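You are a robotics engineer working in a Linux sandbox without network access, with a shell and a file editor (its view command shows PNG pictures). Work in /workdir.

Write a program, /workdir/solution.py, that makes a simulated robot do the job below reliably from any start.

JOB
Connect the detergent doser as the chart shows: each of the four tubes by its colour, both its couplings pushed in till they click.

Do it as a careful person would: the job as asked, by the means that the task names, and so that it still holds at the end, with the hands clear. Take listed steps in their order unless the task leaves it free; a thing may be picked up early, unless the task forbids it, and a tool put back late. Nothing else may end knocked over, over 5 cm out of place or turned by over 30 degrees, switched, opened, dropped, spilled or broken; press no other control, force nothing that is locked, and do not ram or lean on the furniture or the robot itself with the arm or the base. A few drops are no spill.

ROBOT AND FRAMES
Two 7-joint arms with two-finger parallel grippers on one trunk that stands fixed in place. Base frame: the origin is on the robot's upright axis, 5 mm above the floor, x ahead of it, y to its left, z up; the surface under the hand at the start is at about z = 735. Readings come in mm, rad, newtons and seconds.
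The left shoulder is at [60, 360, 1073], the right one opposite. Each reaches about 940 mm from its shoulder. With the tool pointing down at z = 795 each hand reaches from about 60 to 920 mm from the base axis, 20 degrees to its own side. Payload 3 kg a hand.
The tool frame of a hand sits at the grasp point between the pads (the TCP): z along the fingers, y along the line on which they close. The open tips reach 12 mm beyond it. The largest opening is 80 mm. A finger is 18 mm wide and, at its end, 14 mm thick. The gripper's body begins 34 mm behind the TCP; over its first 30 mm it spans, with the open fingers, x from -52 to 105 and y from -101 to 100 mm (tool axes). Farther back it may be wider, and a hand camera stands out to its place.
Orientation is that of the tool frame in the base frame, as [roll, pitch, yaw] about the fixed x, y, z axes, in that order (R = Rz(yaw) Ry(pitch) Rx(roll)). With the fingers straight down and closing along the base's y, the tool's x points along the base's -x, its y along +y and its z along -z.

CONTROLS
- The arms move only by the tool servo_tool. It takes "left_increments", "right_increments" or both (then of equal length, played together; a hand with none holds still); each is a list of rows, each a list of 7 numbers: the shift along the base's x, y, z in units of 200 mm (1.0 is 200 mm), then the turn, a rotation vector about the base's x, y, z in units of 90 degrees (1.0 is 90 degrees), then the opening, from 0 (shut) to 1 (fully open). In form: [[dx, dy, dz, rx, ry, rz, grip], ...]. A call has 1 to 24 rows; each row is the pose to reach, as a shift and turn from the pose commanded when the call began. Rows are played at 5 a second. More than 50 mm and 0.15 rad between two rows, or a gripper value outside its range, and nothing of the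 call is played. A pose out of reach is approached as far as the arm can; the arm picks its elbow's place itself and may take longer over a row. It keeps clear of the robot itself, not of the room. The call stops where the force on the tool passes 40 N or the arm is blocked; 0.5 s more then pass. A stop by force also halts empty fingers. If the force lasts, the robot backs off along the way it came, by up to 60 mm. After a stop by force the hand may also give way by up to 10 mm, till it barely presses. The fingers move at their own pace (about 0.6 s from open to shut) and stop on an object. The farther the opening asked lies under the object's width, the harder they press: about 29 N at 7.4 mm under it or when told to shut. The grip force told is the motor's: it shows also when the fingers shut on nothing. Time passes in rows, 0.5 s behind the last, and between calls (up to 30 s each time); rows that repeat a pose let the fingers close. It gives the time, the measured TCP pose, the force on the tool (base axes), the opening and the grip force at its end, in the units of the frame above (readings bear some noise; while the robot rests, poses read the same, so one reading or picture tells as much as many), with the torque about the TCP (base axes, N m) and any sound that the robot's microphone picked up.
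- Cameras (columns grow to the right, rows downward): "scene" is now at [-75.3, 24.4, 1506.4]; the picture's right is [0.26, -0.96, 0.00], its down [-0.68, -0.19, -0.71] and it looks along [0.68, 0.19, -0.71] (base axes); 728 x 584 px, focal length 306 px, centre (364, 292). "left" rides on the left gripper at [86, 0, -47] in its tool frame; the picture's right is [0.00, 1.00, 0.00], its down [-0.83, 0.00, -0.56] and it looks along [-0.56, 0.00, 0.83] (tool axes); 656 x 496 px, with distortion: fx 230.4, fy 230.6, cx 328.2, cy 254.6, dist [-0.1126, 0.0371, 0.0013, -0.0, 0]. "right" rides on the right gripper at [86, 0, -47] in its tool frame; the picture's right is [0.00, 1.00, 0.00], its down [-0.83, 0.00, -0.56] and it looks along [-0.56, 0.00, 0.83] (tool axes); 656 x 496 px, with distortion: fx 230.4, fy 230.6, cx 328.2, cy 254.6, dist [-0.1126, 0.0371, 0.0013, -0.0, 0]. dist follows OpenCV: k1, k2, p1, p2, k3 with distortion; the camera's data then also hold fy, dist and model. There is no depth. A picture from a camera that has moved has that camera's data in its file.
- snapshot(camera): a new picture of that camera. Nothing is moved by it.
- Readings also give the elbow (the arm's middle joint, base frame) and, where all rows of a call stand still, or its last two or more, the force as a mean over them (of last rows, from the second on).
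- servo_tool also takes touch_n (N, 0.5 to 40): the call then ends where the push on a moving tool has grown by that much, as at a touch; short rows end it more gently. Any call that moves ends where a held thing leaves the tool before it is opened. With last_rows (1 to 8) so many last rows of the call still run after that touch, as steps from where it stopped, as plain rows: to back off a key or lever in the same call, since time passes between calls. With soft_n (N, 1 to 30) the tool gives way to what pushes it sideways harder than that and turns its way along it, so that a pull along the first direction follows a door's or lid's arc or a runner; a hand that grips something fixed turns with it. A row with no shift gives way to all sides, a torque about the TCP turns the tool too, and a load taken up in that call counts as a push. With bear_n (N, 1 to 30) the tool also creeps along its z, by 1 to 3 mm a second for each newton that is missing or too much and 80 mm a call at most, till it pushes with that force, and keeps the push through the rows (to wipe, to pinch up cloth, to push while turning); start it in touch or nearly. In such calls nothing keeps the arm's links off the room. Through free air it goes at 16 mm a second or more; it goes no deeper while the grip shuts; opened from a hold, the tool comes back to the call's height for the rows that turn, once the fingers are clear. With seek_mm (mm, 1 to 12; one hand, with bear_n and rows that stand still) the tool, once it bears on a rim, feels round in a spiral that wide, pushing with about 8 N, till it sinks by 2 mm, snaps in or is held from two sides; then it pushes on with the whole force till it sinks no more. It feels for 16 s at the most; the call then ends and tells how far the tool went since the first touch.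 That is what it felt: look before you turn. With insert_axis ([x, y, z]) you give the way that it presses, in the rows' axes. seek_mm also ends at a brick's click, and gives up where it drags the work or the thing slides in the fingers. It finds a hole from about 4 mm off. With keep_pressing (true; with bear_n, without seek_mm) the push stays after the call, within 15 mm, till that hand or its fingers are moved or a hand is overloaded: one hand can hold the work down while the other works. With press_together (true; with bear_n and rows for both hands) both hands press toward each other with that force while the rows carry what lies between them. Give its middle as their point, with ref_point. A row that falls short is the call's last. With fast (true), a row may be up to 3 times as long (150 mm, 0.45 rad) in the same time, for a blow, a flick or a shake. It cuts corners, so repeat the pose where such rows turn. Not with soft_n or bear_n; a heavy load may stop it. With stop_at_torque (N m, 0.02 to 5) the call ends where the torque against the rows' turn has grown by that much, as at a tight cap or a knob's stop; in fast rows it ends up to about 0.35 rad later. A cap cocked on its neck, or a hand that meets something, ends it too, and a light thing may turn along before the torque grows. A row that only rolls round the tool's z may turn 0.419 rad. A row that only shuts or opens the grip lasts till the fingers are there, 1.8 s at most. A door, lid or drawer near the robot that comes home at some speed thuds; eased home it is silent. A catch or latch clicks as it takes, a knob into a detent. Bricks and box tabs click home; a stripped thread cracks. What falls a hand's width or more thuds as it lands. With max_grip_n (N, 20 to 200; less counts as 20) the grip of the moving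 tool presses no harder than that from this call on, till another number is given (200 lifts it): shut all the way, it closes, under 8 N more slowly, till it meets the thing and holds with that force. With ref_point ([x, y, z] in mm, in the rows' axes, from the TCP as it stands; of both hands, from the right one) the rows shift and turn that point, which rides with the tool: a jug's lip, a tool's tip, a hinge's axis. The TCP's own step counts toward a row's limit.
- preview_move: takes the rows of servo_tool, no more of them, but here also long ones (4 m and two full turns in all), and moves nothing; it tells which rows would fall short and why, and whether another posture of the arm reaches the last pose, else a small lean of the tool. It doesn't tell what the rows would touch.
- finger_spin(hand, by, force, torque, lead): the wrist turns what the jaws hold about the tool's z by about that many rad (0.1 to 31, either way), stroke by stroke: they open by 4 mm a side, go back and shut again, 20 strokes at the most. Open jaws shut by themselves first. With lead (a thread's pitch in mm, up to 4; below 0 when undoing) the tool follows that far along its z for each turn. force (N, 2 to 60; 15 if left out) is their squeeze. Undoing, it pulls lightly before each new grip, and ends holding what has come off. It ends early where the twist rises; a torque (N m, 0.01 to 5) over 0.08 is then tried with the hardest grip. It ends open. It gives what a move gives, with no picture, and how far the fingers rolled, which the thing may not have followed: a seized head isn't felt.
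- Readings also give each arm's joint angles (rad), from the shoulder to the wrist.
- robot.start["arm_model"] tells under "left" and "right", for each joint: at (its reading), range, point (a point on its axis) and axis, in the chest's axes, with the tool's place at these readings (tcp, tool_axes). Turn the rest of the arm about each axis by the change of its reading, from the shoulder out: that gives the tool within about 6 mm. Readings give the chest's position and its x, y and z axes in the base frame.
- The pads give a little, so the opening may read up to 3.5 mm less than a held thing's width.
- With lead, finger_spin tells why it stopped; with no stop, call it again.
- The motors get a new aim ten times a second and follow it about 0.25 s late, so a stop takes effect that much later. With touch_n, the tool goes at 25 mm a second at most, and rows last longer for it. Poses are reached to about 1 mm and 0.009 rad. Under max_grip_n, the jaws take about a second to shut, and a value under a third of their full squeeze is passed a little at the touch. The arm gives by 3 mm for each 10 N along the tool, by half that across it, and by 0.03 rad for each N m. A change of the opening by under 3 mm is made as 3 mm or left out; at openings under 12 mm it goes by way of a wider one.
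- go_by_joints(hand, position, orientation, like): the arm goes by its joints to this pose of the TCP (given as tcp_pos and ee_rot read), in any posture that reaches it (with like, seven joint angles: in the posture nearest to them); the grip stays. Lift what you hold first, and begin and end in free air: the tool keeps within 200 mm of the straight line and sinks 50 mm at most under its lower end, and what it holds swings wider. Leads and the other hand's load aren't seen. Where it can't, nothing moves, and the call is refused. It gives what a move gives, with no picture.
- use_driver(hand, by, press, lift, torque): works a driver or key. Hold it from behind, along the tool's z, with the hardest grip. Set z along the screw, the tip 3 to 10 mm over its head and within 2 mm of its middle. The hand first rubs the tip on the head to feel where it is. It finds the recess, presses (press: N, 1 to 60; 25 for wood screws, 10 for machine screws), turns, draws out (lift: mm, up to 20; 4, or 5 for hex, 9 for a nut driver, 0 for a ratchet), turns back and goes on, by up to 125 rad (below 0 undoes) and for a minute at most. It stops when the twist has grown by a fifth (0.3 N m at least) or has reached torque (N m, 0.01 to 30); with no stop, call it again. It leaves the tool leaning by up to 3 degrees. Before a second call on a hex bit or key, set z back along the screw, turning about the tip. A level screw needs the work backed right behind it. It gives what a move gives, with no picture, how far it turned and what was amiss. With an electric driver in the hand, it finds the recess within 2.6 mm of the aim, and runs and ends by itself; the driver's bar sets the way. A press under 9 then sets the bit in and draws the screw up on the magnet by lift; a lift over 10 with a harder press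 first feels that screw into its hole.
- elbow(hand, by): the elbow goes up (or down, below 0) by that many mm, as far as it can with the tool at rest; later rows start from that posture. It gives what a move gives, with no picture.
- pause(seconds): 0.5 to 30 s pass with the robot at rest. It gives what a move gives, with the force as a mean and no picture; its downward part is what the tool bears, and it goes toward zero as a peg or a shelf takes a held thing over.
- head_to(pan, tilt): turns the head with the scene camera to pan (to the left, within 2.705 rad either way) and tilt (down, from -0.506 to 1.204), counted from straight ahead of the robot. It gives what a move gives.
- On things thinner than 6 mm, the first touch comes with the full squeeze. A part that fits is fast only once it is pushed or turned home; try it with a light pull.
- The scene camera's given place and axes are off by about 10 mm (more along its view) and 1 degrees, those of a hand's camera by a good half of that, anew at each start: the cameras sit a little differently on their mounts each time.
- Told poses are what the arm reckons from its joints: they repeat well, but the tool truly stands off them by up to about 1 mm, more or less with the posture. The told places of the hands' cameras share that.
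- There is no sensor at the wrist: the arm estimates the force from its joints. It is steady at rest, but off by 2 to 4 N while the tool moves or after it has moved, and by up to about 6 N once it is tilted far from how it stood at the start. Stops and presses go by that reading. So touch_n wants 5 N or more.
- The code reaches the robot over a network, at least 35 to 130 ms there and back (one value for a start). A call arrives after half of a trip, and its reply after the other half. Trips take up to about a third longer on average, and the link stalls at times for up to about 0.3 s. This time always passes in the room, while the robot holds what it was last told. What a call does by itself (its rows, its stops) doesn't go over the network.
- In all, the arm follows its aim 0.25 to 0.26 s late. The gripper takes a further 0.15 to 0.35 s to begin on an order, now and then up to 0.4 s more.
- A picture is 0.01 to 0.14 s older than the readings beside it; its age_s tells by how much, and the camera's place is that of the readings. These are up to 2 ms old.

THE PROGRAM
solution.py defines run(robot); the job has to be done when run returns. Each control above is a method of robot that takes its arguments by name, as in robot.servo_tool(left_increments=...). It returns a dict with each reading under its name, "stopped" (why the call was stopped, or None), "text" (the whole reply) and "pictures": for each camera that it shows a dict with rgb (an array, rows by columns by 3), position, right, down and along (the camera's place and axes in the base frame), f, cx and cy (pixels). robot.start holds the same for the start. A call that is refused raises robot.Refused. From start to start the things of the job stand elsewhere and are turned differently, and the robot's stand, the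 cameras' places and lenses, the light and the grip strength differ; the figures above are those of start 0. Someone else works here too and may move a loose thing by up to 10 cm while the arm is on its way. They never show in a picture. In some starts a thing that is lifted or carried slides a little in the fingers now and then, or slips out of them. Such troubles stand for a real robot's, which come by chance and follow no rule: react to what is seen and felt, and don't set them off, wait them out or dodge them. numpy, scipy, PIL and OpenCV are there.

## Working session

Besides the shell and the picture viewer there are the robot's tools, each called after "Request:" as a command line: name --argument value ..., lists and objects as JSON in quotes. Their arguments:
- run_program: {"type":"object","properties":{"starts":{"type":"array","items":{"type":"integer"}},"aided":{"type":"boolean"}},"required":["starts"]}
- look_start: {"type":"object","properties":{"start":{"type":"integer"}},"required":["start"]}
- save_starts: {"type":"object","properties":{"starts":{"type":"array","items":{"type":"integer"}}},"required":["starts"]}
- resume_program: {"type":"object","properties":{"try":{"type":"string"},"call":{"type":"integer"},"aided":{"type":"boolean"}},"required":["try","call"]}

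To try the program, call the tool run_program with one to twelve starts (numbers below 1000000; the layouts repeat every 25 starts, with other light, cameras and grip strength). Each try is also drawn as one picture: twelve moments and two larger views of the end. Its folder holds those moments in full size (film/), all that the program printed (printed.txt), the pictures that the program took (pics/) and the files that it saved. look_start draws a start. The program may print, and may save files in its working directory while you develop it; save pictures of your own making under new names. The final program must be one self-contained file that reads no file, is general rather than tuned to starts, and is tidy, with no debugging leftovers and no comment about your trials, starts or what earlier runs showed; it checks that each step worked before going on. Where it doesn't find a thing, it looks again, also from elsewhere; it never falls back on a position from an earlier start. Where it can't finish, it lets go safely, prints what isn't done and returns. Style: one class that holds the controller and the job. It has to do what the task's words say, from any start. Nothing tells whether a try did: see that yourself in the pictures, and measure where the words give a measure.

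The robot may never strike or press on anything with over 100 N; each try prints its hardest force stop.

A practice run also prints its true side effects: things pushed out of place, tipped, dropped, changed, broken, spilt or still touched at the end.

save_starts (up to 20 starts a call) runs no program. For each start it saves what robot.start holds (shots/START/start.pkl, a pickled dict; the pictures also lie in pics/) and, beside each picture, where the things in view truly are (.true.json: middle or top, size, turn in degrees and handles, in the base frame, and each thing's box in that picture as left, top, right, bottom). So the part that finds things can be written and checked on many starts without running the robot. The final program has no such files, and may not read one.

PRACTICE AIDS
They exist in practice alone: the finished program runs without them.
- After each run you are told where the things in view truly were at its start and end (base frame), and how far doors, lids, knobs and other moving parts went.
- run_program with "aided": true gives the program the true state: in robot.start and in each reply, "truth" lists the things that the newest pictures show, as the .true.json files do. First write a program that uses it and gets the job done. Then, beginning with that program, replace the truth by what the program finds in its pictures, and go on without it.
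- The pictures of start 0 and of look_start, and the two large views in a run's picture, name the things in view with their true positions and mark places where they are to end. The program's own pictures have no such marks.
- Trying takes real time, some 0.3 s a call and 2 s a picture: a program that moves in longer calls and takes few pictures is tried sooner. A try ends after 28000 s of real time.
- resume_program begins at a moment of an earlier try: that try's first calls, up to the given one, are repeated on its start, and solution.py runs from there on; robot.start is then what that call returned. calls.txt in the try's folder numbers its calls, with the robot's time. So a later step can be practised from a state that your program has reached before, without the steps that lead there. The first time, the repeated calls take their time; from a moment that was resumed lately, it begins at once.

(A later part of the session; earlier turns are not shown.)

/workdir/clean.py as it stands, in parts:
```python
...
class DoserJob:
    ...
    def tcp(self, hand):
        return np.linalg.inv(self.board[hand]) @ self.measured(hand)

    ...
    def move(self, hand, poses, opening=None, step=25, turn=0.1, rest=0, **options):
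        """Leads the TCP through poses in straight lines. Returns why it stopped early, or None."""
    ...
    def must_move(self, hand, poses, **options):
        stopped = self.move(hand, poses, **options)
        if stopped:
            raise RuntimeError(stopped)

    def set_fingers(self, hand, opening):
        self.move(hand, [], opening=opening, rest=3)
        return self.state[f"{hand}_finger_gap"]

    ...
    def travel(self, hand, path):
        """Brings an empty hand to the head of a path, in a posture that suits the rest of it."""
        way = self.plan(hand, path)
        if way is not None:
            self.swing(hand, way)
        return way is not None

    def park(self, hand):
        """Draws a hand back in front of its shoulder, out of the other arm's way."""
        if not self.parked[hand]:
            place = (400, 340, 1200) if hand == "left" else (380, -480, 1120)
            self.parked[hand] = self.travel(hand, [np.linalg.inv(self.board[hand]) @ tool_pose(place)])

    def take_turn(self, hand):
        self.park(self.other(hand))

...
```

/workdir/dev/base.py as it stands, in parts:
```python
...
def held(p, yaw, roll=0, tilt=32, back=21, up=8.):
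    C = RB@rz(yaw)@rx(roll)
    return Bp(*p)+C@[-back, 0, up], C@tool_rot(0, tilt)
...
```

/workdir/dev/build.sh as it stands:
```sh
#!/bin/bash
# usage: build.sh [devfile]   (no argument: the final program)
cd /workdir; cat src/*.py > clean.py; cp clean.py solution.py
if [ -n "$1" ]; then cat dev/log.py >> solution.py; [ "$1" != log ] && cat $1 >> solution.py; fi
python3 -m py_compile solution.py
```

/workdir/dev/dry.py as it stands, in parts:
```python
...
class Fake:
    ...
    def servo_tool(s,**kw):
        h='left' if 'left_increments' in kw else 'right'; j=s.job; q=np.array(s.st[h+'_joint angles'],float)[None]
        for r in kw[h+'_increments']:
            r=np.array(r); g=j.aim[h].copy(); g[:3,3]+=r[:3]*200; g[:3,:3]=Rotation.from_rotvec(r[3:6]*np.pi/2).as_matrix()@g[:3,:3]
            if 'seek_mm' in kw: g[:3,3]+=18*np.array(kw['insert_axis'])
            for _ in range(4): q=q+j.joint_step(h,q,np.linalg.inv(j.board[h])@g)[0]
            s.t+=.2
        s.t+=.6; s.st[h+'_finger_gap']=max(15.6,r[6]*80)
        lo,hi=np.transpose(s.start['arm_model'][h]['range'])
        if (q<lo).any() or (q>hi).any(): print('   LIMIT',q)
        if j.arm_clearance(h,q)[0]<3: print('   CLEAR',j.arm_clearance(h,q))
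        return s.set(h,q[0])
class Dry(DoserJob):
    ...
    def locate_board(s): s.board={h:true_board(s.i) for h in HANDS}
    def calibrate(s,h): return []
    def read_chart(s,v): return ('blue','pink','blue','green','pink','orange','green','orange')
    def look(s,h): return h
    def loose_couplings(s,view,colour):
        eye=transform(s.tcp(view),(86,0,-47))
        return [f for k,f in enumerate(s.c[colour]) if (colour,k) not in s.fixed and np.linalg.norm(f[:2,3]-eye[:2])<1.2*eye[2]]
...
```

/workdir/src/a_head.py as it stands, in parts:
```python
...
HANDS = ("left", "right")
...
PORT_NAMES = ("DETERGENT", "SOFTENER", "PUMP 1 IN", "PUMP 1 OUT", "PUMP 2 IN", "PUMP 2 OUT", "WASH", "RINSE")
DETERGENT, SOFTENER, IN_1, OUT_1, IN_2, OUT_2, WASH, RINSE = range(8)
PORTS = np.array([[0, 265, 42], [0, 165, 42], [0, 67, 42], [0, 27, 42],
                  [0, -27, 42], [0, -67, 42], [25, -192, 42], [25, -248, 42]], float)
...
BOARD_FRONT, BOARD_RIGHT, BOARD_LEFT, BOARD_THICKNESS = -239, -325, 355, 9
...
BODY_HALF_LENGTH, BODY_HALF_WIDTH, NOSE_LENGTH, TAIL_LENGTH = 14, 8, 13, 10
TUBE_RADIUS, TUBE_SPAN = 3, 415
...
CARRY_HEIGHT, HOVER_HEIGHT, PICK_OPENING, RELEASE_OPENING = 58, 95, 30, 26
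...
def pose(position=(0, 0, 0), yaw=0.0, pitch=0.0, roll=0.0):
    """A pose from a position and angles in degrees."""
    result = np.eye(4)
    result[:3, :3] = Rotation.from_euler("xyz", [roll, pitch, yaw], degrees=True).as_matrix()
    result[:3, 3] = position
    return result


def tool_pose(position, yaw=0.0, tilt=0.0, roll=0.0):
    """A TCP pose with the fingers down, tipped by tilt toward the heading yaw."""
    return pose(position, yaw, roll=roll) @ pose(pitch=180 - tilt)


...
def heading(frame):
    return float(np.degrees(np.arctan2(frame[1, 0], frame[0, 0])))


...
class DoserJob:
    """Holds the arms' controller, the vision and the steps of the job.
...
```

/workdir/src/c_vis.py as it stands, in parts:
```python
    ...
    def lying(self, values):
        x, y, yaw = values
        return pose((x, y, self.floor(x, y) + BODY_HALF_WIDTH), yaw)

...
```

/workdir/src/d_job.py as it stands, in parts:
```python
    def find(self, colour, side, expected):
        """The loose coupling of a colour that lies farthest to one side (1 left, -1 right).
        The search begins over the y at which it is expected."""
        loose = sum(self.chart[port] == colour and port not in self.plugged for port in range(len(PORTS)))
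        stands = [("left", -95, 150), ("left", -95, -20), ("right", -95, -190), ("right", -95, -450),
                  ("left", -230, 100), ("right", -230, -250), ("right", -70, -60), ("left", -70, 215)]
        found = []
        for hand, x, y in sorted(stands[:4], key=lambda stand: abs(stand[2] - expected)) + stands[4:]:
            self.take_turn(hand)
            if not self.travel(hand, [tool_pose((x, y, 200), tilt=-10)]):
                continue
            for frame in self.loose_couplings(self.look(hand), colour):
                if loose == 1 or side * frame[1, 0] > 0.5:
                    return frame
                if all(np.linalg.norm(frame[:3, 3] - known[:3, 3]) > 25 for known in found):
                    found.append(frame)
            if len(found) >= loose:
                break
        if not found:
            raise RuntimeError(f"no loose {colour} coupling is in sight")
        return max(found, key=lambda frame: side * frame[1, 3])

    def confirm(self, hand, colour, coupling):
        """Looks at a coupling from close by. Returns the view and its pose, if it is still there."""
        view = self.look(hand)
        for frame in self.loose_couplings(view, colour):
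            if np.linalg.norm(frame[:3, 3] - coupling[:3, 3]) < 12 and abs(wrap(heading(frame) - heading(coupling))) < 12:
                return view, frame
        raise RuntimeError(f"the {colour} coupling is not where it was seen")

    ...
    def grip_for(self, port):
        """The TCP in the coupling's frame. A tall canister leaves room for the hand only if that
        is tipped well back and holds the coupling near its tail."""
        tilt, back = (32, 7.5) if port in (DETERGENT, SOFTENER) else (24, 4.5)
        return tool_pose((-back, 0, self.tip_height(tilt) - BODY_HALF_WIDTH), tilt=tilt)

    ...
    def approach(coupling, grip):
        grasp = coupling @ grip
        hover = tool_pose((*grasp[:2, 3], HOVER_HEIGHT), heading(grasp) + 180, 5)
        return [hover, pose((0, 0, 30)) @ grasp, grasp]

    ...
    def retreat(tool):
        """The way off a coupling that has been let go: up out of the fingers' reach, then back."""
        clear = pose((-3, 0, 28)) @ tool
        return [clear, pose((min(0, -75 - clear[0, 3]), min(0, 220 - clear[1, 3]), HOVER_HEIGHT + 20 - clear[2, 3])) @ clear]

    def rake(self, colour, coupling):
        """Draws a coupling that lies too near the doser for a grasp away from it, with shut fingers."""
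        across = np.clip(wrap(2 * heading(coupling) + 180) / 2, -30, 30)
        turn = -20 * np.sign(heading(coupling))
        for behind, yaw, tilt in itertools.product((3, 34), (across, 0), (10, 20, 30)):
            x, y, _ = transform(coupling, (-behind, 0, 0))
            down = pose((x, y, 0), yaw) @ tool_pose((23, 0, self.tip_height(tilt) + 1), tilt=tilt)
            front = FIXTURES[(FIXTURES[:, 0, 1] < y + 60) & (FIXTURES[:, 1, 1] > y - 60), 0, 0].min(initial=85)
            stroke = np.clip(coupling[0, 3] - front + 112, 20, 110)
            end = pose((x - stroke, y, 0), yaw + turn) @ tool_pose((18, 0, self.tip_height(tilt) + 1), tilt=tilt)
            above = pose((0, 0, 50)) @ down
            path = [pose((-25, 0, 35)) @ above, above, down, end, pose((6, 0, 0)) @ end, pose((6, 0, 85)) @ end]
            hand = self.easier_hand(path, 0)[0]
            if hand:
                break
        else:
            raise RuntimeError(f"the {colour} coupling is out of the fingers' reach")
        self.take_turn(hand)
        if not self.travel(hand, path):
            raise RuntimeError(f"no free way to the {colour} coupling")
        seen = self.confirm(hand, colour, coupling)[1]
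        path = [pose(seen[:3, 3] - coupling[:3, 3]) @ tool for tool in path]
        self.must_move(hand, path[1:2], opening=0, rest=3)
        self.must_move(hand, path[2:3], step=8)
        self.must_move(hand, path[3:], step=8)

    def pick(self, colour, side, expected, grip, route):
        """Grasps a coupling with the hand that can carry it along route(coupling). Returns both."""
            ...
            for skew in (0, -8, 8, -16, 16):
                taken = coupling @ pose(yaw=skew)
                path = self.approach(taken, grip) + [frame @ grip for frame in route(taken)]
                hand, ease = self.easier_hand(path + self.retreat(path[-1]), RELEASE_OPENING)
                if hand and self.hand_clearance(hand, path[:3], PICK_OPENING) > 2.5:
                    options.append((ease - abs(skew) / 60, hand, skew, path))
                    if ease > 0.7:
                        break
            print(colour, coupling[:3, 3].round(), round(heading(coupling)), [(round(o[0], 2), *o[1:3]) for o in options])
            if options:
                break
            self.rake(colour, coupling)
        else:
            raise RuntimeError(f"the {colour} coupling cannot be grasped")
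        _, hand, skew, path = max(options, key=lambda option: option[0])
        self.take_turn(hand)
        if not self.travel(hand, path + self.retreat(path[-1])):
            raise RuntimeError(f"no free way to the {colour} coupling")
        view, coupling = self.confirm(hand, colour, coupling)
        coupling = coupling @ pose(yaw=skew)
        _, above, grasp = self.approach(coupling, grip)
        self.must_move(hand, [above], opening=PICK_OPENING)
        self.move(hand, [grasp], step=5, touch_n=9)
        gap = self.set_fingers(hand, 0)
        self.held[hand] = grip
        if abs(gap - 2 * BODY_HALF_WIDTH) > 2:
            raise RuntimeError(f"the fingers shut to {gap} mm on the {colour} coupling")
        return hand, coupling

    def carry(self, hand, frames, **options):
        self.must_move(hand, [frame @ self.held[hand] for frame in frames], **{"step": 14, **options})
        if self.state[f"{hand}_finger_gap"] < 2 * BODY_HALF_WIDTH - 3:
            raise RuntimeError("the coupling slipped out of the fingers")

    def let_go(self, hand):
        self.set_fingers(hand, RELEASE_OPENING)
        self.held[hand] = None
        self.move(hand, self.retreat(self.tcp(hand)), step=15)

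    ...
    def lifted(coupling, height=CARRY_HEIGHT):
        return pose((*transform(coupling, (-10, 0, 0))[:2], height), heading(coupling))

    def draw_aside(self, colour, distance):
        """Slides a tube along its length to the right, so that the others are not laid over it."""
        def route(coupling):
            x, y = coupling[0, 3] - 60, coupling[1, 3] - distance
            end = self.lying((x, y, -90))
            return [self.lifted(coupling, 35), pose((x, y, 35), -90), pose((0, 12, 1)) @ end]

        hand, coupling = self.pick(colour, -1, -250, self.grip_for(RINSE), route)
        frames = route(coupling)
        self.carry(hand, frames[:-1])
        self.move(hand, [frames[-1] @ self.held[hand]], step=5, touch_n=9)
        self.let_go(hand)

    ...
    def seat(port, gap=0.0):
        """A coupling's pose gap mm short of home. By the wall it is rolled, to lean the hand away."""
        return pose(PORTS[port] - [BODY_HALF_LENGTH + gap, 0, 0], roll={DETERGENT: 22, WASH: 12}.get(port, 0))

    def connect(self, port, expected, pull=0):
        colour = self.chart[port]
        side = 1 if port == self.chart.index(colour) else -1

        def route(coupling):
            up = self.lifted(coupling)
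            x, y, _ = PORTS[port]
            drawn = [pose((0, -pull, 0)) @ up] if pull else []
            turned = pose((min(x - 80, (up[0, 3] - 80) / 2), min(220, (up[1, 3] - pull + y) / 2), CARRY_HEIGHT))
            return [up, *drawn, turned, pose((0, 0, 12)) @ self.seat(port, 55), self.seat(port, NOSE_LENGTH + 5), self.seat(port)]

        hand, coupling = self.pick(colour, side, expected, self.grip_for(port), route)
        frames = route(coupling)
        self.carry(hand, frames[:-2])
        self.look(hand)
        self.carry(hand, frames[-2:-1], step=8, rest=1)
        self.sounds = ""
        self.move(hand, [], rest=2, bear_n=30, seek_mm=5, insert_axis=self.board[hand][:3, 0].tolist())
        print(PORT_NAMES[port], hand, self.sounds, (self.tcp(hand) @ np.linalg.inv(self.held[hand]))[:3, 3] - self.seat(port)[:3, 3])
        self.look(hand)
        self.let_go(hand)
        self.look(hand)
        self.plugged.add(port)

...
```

View /workdir/pics/a.png

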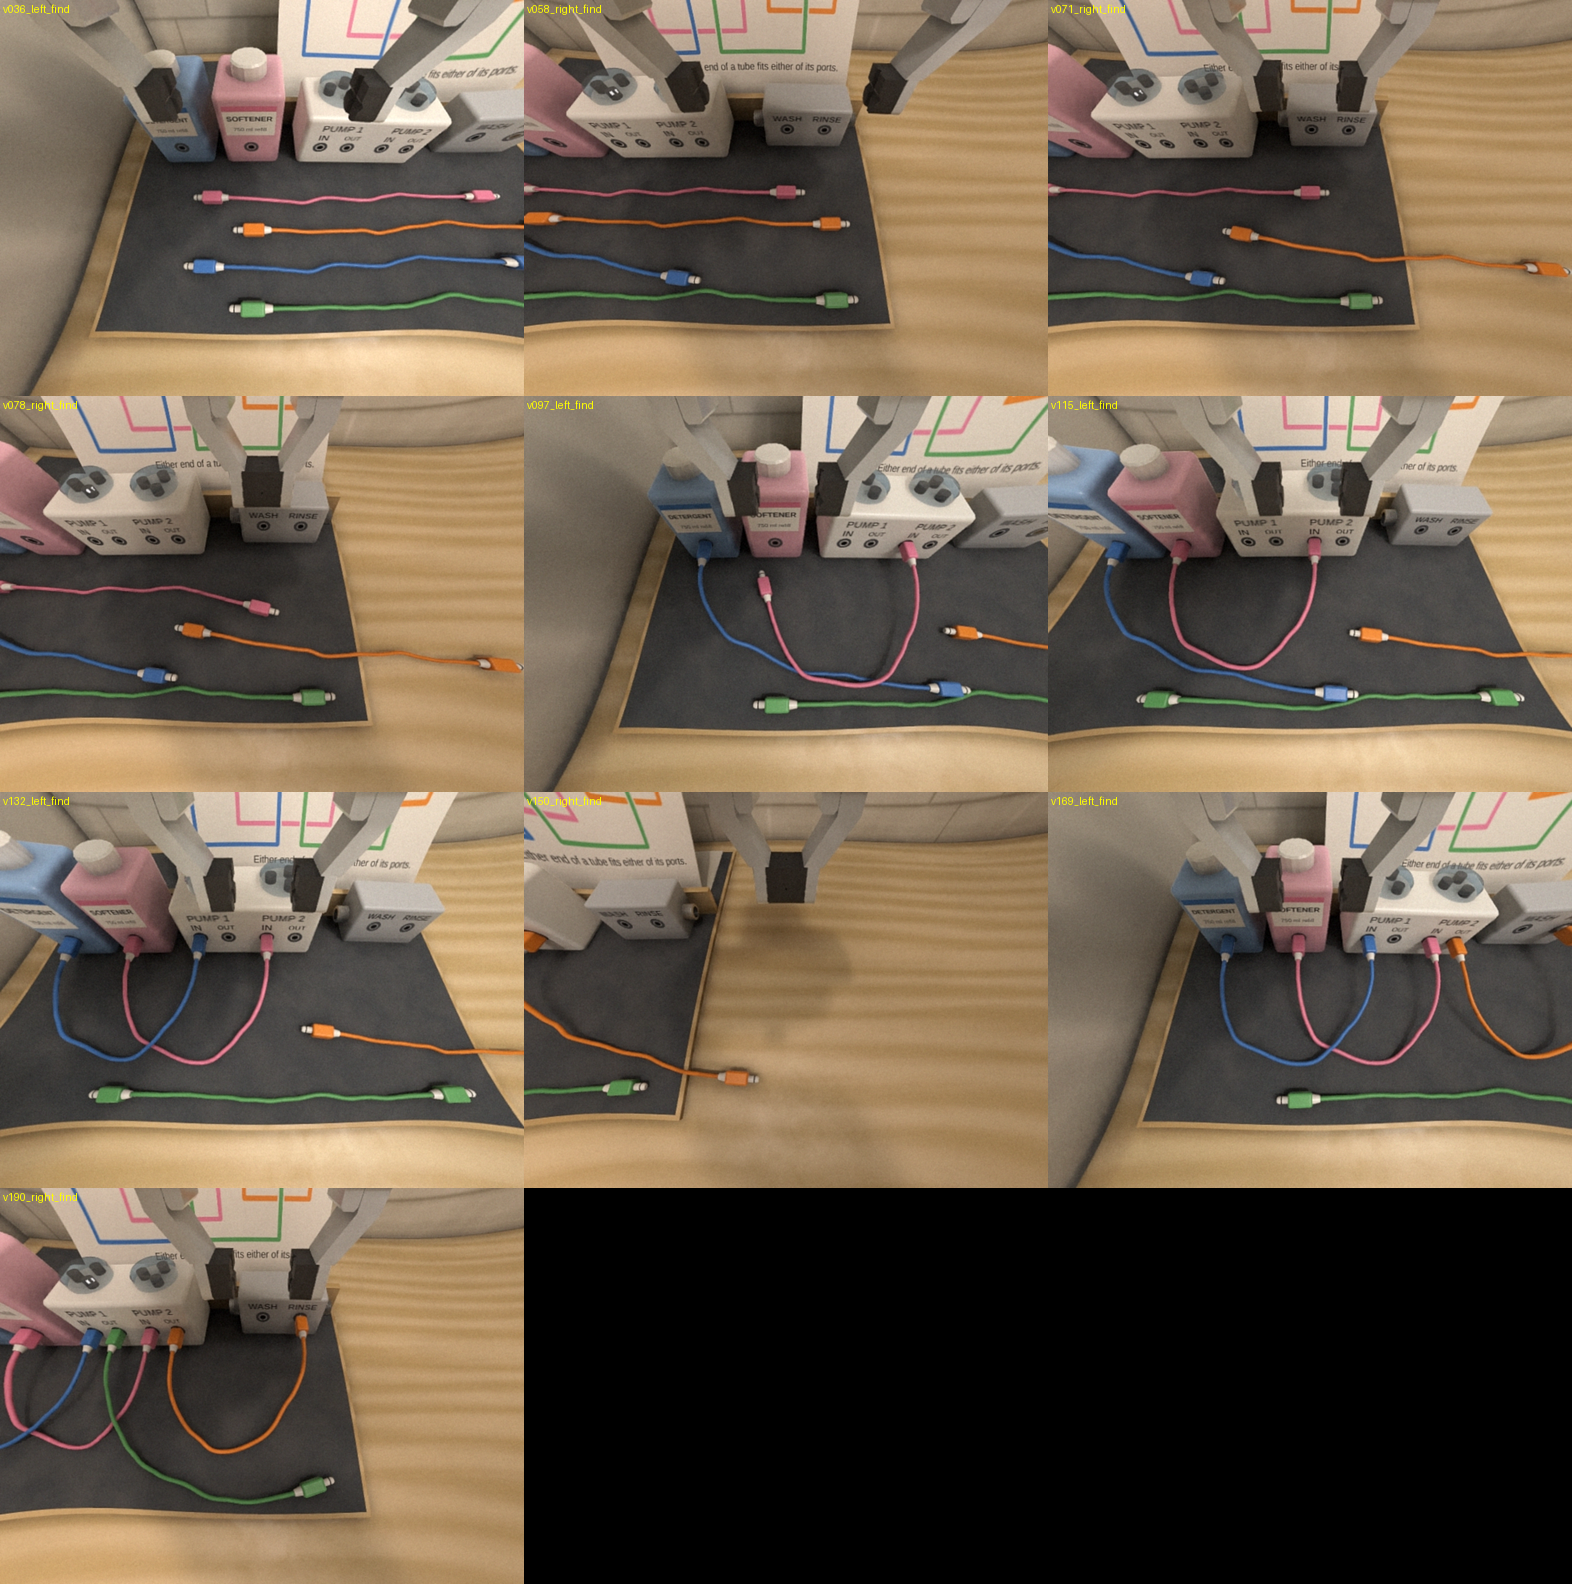

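View /workdir/pics/b.png

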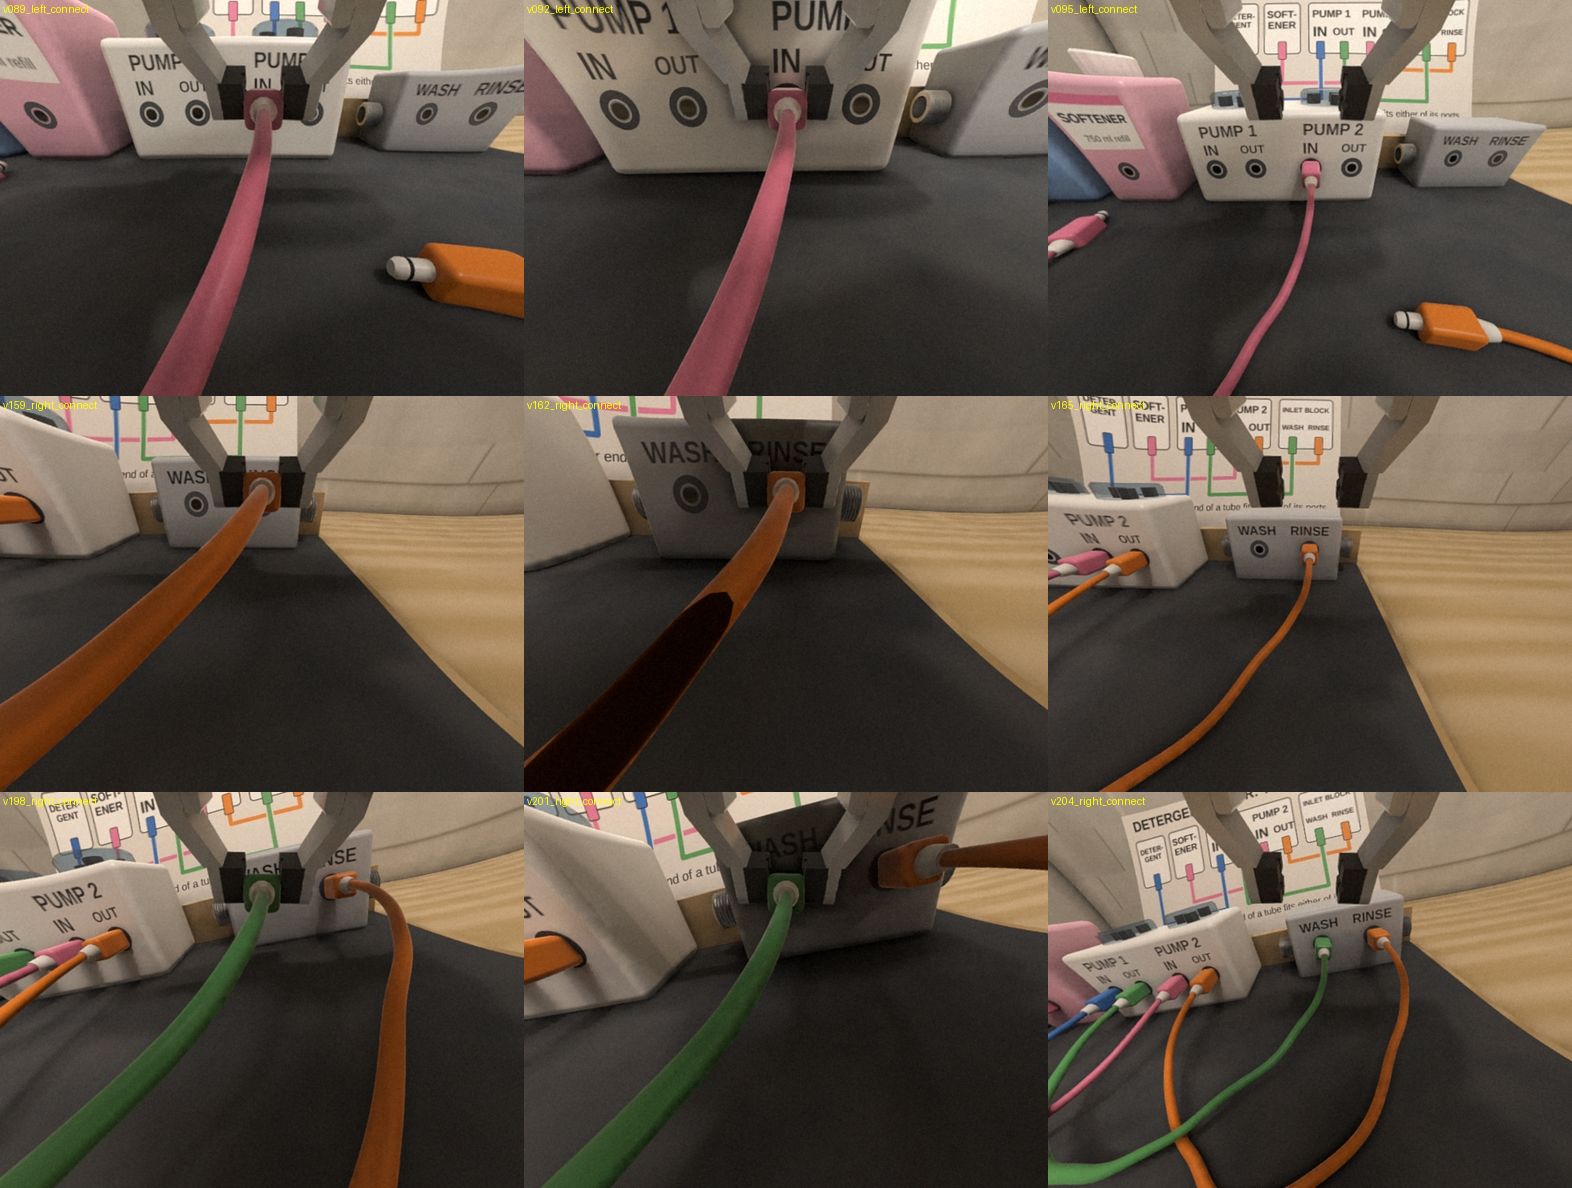

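```bash
cd /workdir && python3 - <<'E'
s=open('src/d_job.py').read()
a=s.index("        view, coupling = self.confirm(hand, colour, coupling)\n")
b=s.index("    def carry(self")
s=s[:a]+'''        coupling = self.confirm(hand, colour, coupling) @ pose(yaw=skew)
        self.grasp(hand, coupling, grip)
        return hand, coupling

    def grasp(self, hand, coupling, grip):
        """Shuts the fingers on a coupling; higher up, if they catch a tube that lies beside it."""
        _, above, aim = self.approach(coupling, grip)
        self.must_move(hand, [above], opening=PICK_OPENING)
        self.move(hand, [aim], step=5, touch_n=9)
        if self.tcp(hand)[2, 3] - aim[2, 3] > 2 * TUBE_RADIUS + 1:
            raise RuntimeError("something is in the fingers' way")
        gap = self.set_fingers(hand, 0)
        if gap > 2 * BODY_HALF_WIDTH + 1:
            self.set_fingers(hand, PICK_OPENING)
            self.must_move(hand, [pose((0, 0, 2 * TUBE_RADIUS - 1)) @ aim])
            gap = self.set_fingers(hand, 0)
        if not -2.5 < gap - 2 * BODY_HALF_WIDTH < 1:
            self.set_fingers(hand, PICK_OPENING)
            raise RuntimeError(f"the fingers shut to {gap} mm, which is not a coupling's width")
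        self.held[hand] = pose((0, 0, self.tcp(hand)[2, 3] - aim[2, 3])) @ grip
        self.look(hand)

'''+s[b:]
s=s.replace('''        """Looks at a coupling from close by. Returns the view and its pose, if it is still there."""
        view = self.look(hand)
        for frame in self.loose_couplings(view, colour):''','''        """Looks at a coupling from close by. Returns its pose, if it is still there."""
        for frame in self.loose_couplings(self.look(hand), colour):''').replace("                return view, frame\n","                return frame\n").replace("seen = self.confirm(hand, colour, coupling)[1]","seen = self.confirm(hand, colour, coupling)")
a=s.index("    def connect(self")
s=s[:a]+'''    def in_hand(self, hand):
        return self.tcp(hand) @ np.linalg.inv(self.held[hand])

    def enter(self, hand, port):
        """Feeds the nose into the port, feeling for the hole only if it meets the rim."""
        def gap():
            return self.seat(port)[0, 3] - self.in_hand(hand)[0, 3]

        self.move(hand, [self.seat(port, 6) @ self.held[hand]], step=2.5, touch_n=14)
        if gap() > NOSE_LENGTH - 3:
            self.carry(hand, [self.seat(port, gap() + 3)])
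            self.move(hand, [], rest=2, bear_n=12, seek_mm=6, insert_axis=self.board[hand][:3, 0].tolist())
            shift = self.in_hand(hand)[:3, 3] - self.seat(port)[:3, 3]
            print("seek", shift, self.state["stopped"])
            self.held[hand] = pose(shift * [0, 1, 1] @ self.seat(port)[:3, :3]) @ self.held[hand]
        return gap() < NOSE_LENGTH - 3

    def push_home(self, hand, port):
        """Pushes straight on, harder each time, until the coupling clicks."""
        for beyond in (3, 5.5, 7.5, 9):
            if "snap" in self.sounds:
                break
            self.move(hand, [self.seat(port, -beyond) @ pose((0, 0, -0.15 * beyond)) @ self.held[hand]], step=2, rest=1)
            if self.state["stopped"] or np.linalg.norm(self.state[f"{hand}_force"]) > 33:
                break
        self.move(hand, [self.tcp(hand)])
        return "snap" in self.sounds

    def connect(self, port):
        colour = self.chart[port]
        side = 1 if port == self.chart.index(colour) else -1

        def route(coupling):
            up = self.lifted(coupling)
            x, y, _ = PORTS[port]
            pull = 80 if port == IN_2 and SOFTENER not in self.plugged and coupling[1, 0] < -0.7 else 0
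            drawn = [pose((0, -pull, 0)) @ up] if pull else []
            turned = pose((min(x - 80, (up[0, 3] - 80) / 2), min(220, (up[1, 3] - pull + y) / 2), CARRY_HEIGHT))
            return [up, *drawn, turned, pose((0, 0, 12)) @ self.seat(port, 55), self.seat(port, NOSE_LENGTH + 8), self.seat(port)]

        hand, coupling = self.pick(colour, side, PORTS[port][1], self.grip_for(port), route)
        frames = route(coupling)
        self.carry(hand, frames[:-2])
        self.carry(hand, frames[-2:-1], step=8, rest=1)
        self.look(hand)
        self.sounds = ""
        if not (self.enter(hand, port) and self.push_home(hand, port)):
            self.look(hand)
            raise RuntimeError(f"the {colour} coupling did not click into {PORT_NAMES[port]}")
        print(PORT_NAMES[port], hand, self.sounds.strip(), self.in_hand(hand)[:3, 3] - self.seat(port)[:3, 3])
        self.plugged.add(port)
        self.let_go(hand)

    def free_hand(self, hand):
        """Lays down what a hand still holds and raises it clear of the tubes."""
        if self.held[hand] is not None:
            frame = self.in_hand(hand)
            x, y = min(frame[0, 3], -65), min(frame[1, 3], 230)
            self.move(hand, [pose((x - frame[0, 3], 0, 0)) @ self.tcp(hand)], step=6)
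            if self.state[f"{hand}_finger_gap"] > 2:
                self.move(hand, [self.lying((x, y, heading(frame))) @ self.held[hand]], step=5, touch_n=9)
            self.let_go(hand)
        elif self.tcp(hand)[2, 3] < HOVER_HEIGHT - 10:
            self.move(hand, self.retreat(self.tcp(hand)), step=15)

    def attempt(self, step, *arguments, tries=4):
        """Runs a step until it works, freeing the hands after each failure."""
        for _ in range(tries):
            try:
                step(*arguments)
                return True
            except (RuntimeError, self.robot.Refused) as trouble:
                print(f"{step.__name__}: {trouble}")
                for hand in HANDS:
                    self.free_hand(hand)
        return False

    def run(self):
        self.locate_board()
        views = self.calibrate("right")
        self.board["left"] = self.board["right"]
        views += self.calibrate("left")
        self.chart = self.read_chart(views)
        self.attempt(self.connect, DETERGENT)
        self.attempt(self.draw_aside, self.chart[RINSE])
        for port in (IN_2, SOFTENER, IN_1, OUT_2, RINSE, OUT_1, WASH):
            self.attempt(self.connect, port)
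        for hand, y in (("right", -220), ("right", -47), ("left", 47), ("left", 200)):
            self.take_turn(hand)
            if self.travel(hand, [tool_pose((-45, y, 135), tilt=-15)]):
                self.look(hand)
        for hand in HANDS:
            self.park(hand)


def run(robot):
    DoserJob(robot).run()
'''
s=s.replace("def draw_aside(self, colour, distance):","def draw_aside(self, colour):").replace("x, y = coupling[0, 3] - 60, coupling[1, 3] - distance","x, y = BOARD_FRONT + 70, PORTS[OUT_2][1] - TUBE_SPAN - 40").replace("self.pick(colour, -1, -250,","self.pick(colour, -1, PORTS[RINSE][1],")
s=s.replace("[(round(o[0], 2), *o[1:3]) for o in options]","[(round(float(o[0]), 2), *o[1:3]) for o in options]")
open('src/d_job.py','w').write(s)
E
dev/build.sh log; OMP_NUM_THREADS=1 timeout 100 python3 - <<'E'
import sys; sys.argv=['x','3']
src=open('/workdir/dev/dry.py').read().replace("s.t+=.6;","s.t+=.6; s.st['heard']='snap' if len(kw)==1 else '';")
open('/workdir/dev/dry.py','w').write(src)
exec(src)
E
```

```text
== 3
blue [-157.  221.    8.] 90 [(0.82, 'left', 0)]
DETERGENT left snap snap [ 3.   0.2 -0.4]
orange [-110. -250.    8.] -90 [(1.0, 'right', 0)]
pink [ -63. -191.    8.] -90 []
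   raked pink
pink [ -88. -191.    8.] -90 [(1.0, 'left', 0)]
PUMP 2 IN left snap snap [ 3.   0.  -0.5]
pink [-67. 150.   8.] 87 []
   raked pink
pink [-112.  150.    8.] 87 [(1.0, 'left', 0)]
SOFTENER left snap snap [ 3.   0.  -0.5]
blue [-161.  -45.    8.] -100 [(1.0, 'left', 0)]
PUMP 1 IN left snap snap [ 3.   0.  -0.5]
orange [-136. -112.    8.] 85 [(1.0, 'left', 0)]
PUMP 2 OUT left snap snap [ 3.  -0.  -0.5]
orange [-168. -376.   -1.] -101 [(1.0, 'right', 0)]
RINSE right snap snap [ 3.   0.  -0.5]
green [-204.  161.    8.] 90 [(1.0, 'left', 0)]
PUMP 1 OUT left snap snap [ 3.   0.  -0.5]
green [-205. -226.    8.] -89 [(1.0, 'right', 0)]
WASH right snap snap [ 3.   0.1 -0.4]
   sim 314 calls 156 hops 57 cpu 8
```

Request:
run_program --starts '[1,2,3,9]' --aided true

```text
start 1: the program crashed; ended at 27 s after 19 calls; force stops 0; side effects: none; picture: runs/007_start1/film.png
truly, at the start (base frame, mm): green tube middle [572.0, 121.0, 757.0]; green coupling middle [578.0, 334.0, 762.0], turned -99.0 degrees; green coupling middle [566.0, -91.0, 762.0], turned -133.0 degrees; blue tube middle [621.0, 180.0, 757.0]; blue coupling middle [627.0, 393.0, 762.0], turned -111.0 degrees; blue coupling middle [615.0, -32.0, 762.0], turned -108.0 degrees; orange tube middle [666.0, 119.0, 757.0]; orange coupling middle [672.0, 331.0, 762.0], turned -97.0 degrees; orange coupling middle [660.0, -94.0, 762.0], turned -117.0 degrees; pink tube middle [715.0, 178.0, 757.0]; pink coupling middle [721.0, 390.0, 762.0], turned -111.0 degrees; pink coupling middle [709.0, -35.0, 762.0], turned -108.0 degrees; detergent canister middle [828.0, 425.0, 825.0], turned -92.0 degrees; softener canister middle [825.0, 325.0, 825.0], turned -92.0 degrees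; inlet block middle [827.0, -61.0, 793.0], turned -92.0 degrees; dosing pump middle [820.0, 160.0, 808.0], turned -92.0 degrees
truly, at the end (base frame, mm): green tube middle [572.0, 121.0, 757.0]; green coupling middle [578.0, 334.0, 762.0], turned -99.0 degrees; green coupling middle [566.0, -91.0, 762.0], turned -133.0 degrees; blue tube middle [621.0, 180.0, 757.0]; blue coupling middle [627.0, 393.0, 762.0], turned -111.0 degrees; blue coupling middle [615.0, -32.0, 762.0], turned -108.0 degrees; orange tube middle [666.0, 119.0, 757.0]; orange coupling middle [672.0, 331.0, 762.0], turned -97.0 degrees; orange coupling middle [660.0, -94.0, 762.0], turned -117.0 degrees; pink tube middle [715.0, 178.0, 757.0]; pink coupling middle [721.0, 390.0, 762.0], turned -111.0 degrees; pink coupling middle [709.0, -35.0, 762.0], turned -108.0 degrees
Traceback (most recent call last):
  File "solution.py", line 916, in run
    make(robot).run()
    ~~~~~~~~~~~~~~~^^
  File "solution.py", line 866, in run
    views += self.calibrate("left")
             ~~~~~~~~~~~~~~^^^^^^^^
  File "solution.py", line 502, in calibrate
    if not self.travel(hand, [tool_pose((x, middle + y, z), yaw, tilt, roll)]):
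           ~~~~~~~~~~~^^^^^^^^^^^^^^^^^^^^^^^^^^^^^^^^^^^^^^^^^^^^^^^^^^^^^^^^
  File "solution.py", line 344, in travel
    self.swing(hand, way)
    ~~~~~~~~~~^^^^^^^^^^^
  File "solution.py", line 338, in swing
    raise RuntimeError(self.state["stopped"])
RuntimeError: stopped (left hand): the arm was blocked (forearm on something outside); the commanded pose is now the measured one

start 2: the program crashed; ended at 439 s after 287 calls; force stops 8, the hardest at 64 N; side effects: doser softener is still touched; picture: runs/007_start2/film.png
truly, at the start (base frame, mm): green tube middle [517.0, 136.0, 754.0]; green coupling middle [492.0, 347.0, 758.0], turned -91.0 degrees; green coupling middle [540.0, -75.0, 758.0], turned -125.0 degrees; blue tube middle [556.0, 201.0, 754.0]; blue coupling middle [532.0, 412.0, 758.0], turned -103.0 degrees; blue coupling middle [580.0, -10.0, 758.0], turned -100.0 degrees; orange tube middle [610.0, 146.0, 754.0]; orange coupling middle [586.0, 357.0, 758.0], turned -89.0 degrees; orange coupling middle [634.0, -65.0, 758.0], turned -109.0 degrees; pink tube middle [650.0, 211.0, 754.0]; pink coupling middle [626.0, 422.0, 758.0], turned -103.0 degrees; pink coupling middle [674.0, 0.0, 758.0], turned -100.0 degrees; inlet block middle [794.0, -9.0, 789.0], turned -84.0 degrees; tube chart middle [922.0, 141.0, 883.0], turned -84.0 degrees; dosing pump middle [757.0, 208.0, 805.0], turned -84.0 degrees
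truly, at the end (base frame, mm): green tube middle [610.0, 89.0, 769.0]; green coupling middle [672.0, 200.0, 761.0], turned -103.0 degrees; green coupling middle [755.0, 15.0, 792.0], turned -84.0 degrees; blue tube middle [559.0, 359.0, 770.0]; blue coupling middle [678.0, 466.0, 792.0], turned 95.0 degrees; blue coupling middle [637.0, 216.0, 759.0], turned -23.0 degrees; orange tube middle [632.0, 86.0, 764.0]; orange coupling middle [584.0, 287.0, 758.0], turned 42.0 degrees; orange coupling middle [761.0, -41.0, 792.0], turned -87.0 degrees; pink tube middle [576.0, 247.0, 767.0]; pink coupling middle [639.0, 363.0, 797.0], turned 6.0 degrees; pink coupling middle [711.0, 176.0, 792.0], turned 173.0 degrees; softener canister middle [698.0, 368.0, 823.0], turned -85.0 degrees; detergent canister middle [728.0, 472.0, 821.0], turned -84.0 degrees; dosing pump middle [758.0, 208.0, 805.0], turned -84.0 degrees; doser work board middle [744.0, 222.0, 771.0], turned -84.0 degrees
ed one
blue [-65.  45.   8.] -20 [(0.99, 'left', 0)]
connect: stopped in row 4 (left hand): the force on the tool passed its limit at 60 N (the readings are from after the stop); the commanded pose is now the measured one
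orange [-110.  159.    8.] 88 [(1.0, 'left', 0)]
connect: stopped in row 3 (left hand): the force on the tool passed its limit at 40 N (the readings are from after the stop); the commanded pose is now the measured one
orange [-110.  159.    8.] 89 [(1.0, 'left', 0)]
connect: stopped in row 3 (left hand): the force on the tool passed its limit at 58 N (the readings are from after the stop); the commanded pose is now the measured one
orange [-110.  159.    8.] 89 [(1.0, 'left', 0)]
connect: stopped (left hand): the force on the tool passed its limit at 40 N (the readings are from after the stop); the commanded pose is now the measured one
orange [-110.  159.    8.] 88 [(1.0, 'left', 0)]
connect: stopped in row 3 (left hand): the force on the tool passed its limit at 47 N (the readings are from after the stop); the commanded pose is now the measured one
orange [-110. -252.    8.] -93 [(1.0, 'right', 0)]
RINSE right snap [ 1.8  0.5 -0.5]
green [-204.  160.    8.] 90 [(1.0, 'left', 0)]
seek [-12.3 -22.5   9.8] None
connect: the green coupling did not click into PUMP 1 OUT
green [-55.  -8.   8.] -14 [(1.0, 'left', 0)]
connect: something is in the fingers' way
green [-53.  -6.   8.] -15 [(1.0, 'left', 0)]
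connect: something is in the fingers' way
green [-52.  -6.   8.] -14 [(1.0, 'left', 0)]
connect: something is in the fingers' way
green [-202. -252.    8.] -74 [(1.0, 'right', 0)]
WASH right snap [ 2.2  1.  -0.5]
Traceback (most recent call last):
  File "solution.py", line 916, in run
    make(robot).run()
    ~~~~~~~~~~~~~~~^^
  File "solution.py", line 874, in run
    if self.travel(hand, [tool_pose((-45, y, 135), tilt=-15)]):
       ~~~~~~~~~~~^^^^^^^^^^^^^^^^^^^^^^^^^^^^^^^^^^^^^^^^^^^^
  File "solution.py", line 344, in travel
    self.swing(hand, way)
    ~~~~~~~~~~^^^^^^^^^^^
  File "solution.py", line 338, in swing
    raise RuntimeError(self.state["stopped"])
RuntimeError: stopped (left hand): the force on the tool passed its limit at 55 N (the readings are from after the stop); the commanded pose is now the measured one

start 3: the program ran to its end; ended at 401 s after 263 calls; force stops 1, the hardest at 116 N; side effects: none; picture: runs/007_start3/film.png
truly, at the start (base frame, mm): green tube middle [585.0, 87.0, 759.0]; green coupling middle [583.0, 299.0, 763.0], turned -97.0 degrees; green coupling middle [586.0, -126.0, 763.0], turned -131.0 degrees; blue tube middle [631.0, 147.0, 759.0]; blue coupling middle [630.0, 359.0, 763.0], turned -109.0 degrees; blue coupling middle [633.0, -66.0, 763.0], turned -106.0 degrees; orange tube middle [679.0, 87.0, 759.0]; orange coupling middle [677.0, 300.0, 763.0], turned -95.0 degrees; orange coupling middle [680.0, -125.0, 763.0], turned -115.0 degrees; pink tube middle [725.0, 147.0, 759.0]; pink coupling middle [724.0, 360.0, 763.0], turned -109.0 degrees; pink coupling middle [727.0, -65.0, 763.0], turned -106.0 degrees; detergent canister middle [830.0, 398.0, 826.0], turned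 -90.0 degrees; softener canister middle [830.0, 298.0, 826.0], turned -90.0 degrees; inlet block middle [845.0, -87.0, 794.0], turned -90.0 degrees
truly, at the end (base frame, mm): green tube middle [655.0, 71.0, 772.0]; green coupling middle [782.0, 160.0, 797.0], turned 39.0 degrees; green coupling middle [733.0, -60.0, 763.0], turned -108.0 degrees; blue tube middle [675.0, 302.0, 779.0]; blue coupling middle [779.0, 398.0, 797.0], turned 89.0 degrees; blue coupling middle [782.0, 200.0, 797.0], turned -138.0 degrees; orange tube middle [663.0, 8.0, 772.0]; orange coupling middle [782.0, 66.0, 797.0], turned -19.0 degrees; orange coupling middle [758.0, -97.0, 795.0], turned 134.0 degrees; pink tube middle [676.0, 203.0, 776.0]; pink coupling middle [781.0, 298.0, 797.0], turned 20.0 degrees; pink coupling middle [783.0, 106.0, 797.0], turned -169.0 degrees
blue [-157.  221.    8.] 90 [(0.84, 'left', 0)]
DETERGENT left snap [ 0.3  0.2 -0.3]
orange [-110. -251.    8.] -90 [(1.0, 'right', 0)]
pink [ -64. -191.    8.] -90 []
pink [ -92. -188.    8.] -104 [(0.98, 'left', 0)]
PUMP 2 IN left snap [ 0.6  0.2 -0. ]
pink [-53. 180.   8.] 16 [(0.99, 'left', 0)]
SOFTENER left snap [ 1.2 -0.1 -0.6]
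blue [-194.  -50.    8.] -94 [(1.0, 'left', 0)]
PUMP 1 IN left snap [0.3 0.1 0. ]
orange [-125. -101.    8.] 82 [(1.0, 'left', 0)]
PUMP 2 OUT left snap [ 0.4 -0.5 -0.4]
orange [-186. -394.   -1.] -92 [(1.0, 'right', 0)]
connect: the orange coupling did not click into RINSE
orange [ -47. -258.    8.] 0 [(1.0, 'right', 0)]
connect: the orange coupling is not where it was seen
orange [ -47. -258.    8.] 0 [(1.0, 'right', 0)]
connect: the orange coupling is not where it was seen
orange [ -47. -258.    8.] 0 [(1.0, 'right', 0)]
connect: the orange coupling is not where it was seen
green [-205.  161.    8.] 91 [(1.0, 'left', 0)]
PUMP 1 OUT left snap [ 1.7 -0.5 -0.6]
green [-203. -250.    8.] -73 [(1.0, 'right', 0)]
connect: stopped in row 5 (right hand): the force on the tool passed its limit at 116 N (the readings are from after the stop); the commanded pose is now the measured one
green [ -63. -190.    8.] -15 [(1.0, 'right', 0)]
connect: something is in the fingers' way
green [ -63. -191.    8.] -18 [(1.0, 'right', 0)]
connect: something is in the fingers' way
green [ -63. -191.    8.] -18 [(1.0, 'right', 0)]
connect: something is in the fingers' way

start 9: the program ran to its end; ended at 378 s after 228 calls; force stops 0; side effects: none; picture: runs/007_start9/film.png
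truly, at the start (base frame, mm): green tube middle [560.0, 196.0, 748.0]; green coupling middle [543.0, 408.0, 752.0], turned -90.0 degrees; green coupling middle [578.0, -16.0, 752.0], turned -113.0 degrees; blue tube middle [602.0, 260.0, 748.0]; blue coupling middle [585.0, 471.0, 752.0], turned -102.0 degrees; blue coupling middle [619.0, 48.0, 752.0], turned -100.0 degrees; orange tube middle [654.0, 204.0, 748.0]; orange coupling middle [637.0, 415.0, 752.0], turned -90.0 degrees; orange coupling middle [671.0, -8.0, 752.0], turned -106.0 degrees; pink tube middle [696.0, 267.0, 748.0]; pink coupling middle [678.0, 479.0, 752.0], turned -102.0 degrees; pink coupling middle [713.0, 55.0, 752.0], turned -100.0 degrees; inlet block middle [833.0, 43.0, 783.0], turned -85.0 degrees; dosing pump middle [803.0, 261.0, 799.0], turned -85.0 degrees
truly, at the end (base frame, mm): green tube middle [670.0, 167.0, 772.0]; green coupling middle [751.0, 284.0, 786.0], turned 14.0 degrees; green coupling middle [795.0, 68.0, 786.0], turned -86.0 degrees; blue tube middle [634.0, 418.0, 768.0]; blue coupling middle [731.0, 521.0, 786.0], turned 93.0 degrees; blue coupling middle [748.0, 324.0, 786.0], turned 177.0 degrees; orange tube middle [672.0, 92.0, 766.0]; orange coupling middle [759.0, 190.0, 786.0], turned -15.0 degrees; orange coupling middle [799.0, 12.0, 786.0], turned 27.0 degrees; pink tube middle [643.0, 320.0, 765.0]; pink coupling middle [741.0, 421.0, 786.0], turned 17.0 degrees; pink coupling middle [756.0, 230.0, 786.0], turned -120.0 degrees
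blue [-158.  221.    8.] 90 [(0.79, 'left', 0)]
DETERGENT left snap [ 0.2 -0.   0. ]
orange [-110. -252.    8.] -90 [(0.88, 'right', 0)]
pink [ -64. -191.    8.] -90 []
pink [ -91. -187.    8.] -104 [(1.0, 'left', 0)]
PUMP 2 IN left snap [ 0.5 -0.4 -0.1]
pink [-53. 179.   8.] 13 [(0.88, 'left', 0)]
SOFTENER left snap [ 1.4 -0.4  0.2]
blue [-193.  -50.    8.] -94 [(1.0, 'left', 0)]
PUMP 1 IN left snap [ 0.9 -0.  -1.8]
orange [-125. -101.    8.] 82 [(1.0, 'left', 0)]
PUMP 2 OUT left snap [ 0.6 -0.3 -0.3]
orange [-187. -393.   -1.] -92 [(1.0, 'right', 0)]
RINSE right snap [ 2.3  0.3 -0.9]
green [-205.  161.    8.] 92 [(1.0, 'left', 0)]
PUMP 1 OUT left snap [ 0.4 -0.4 -0.1]
green [-204. -249.    8.] -73 [(1.0, 'right', 0)]
WASH right snap [1.2 0.2 0.1]
```

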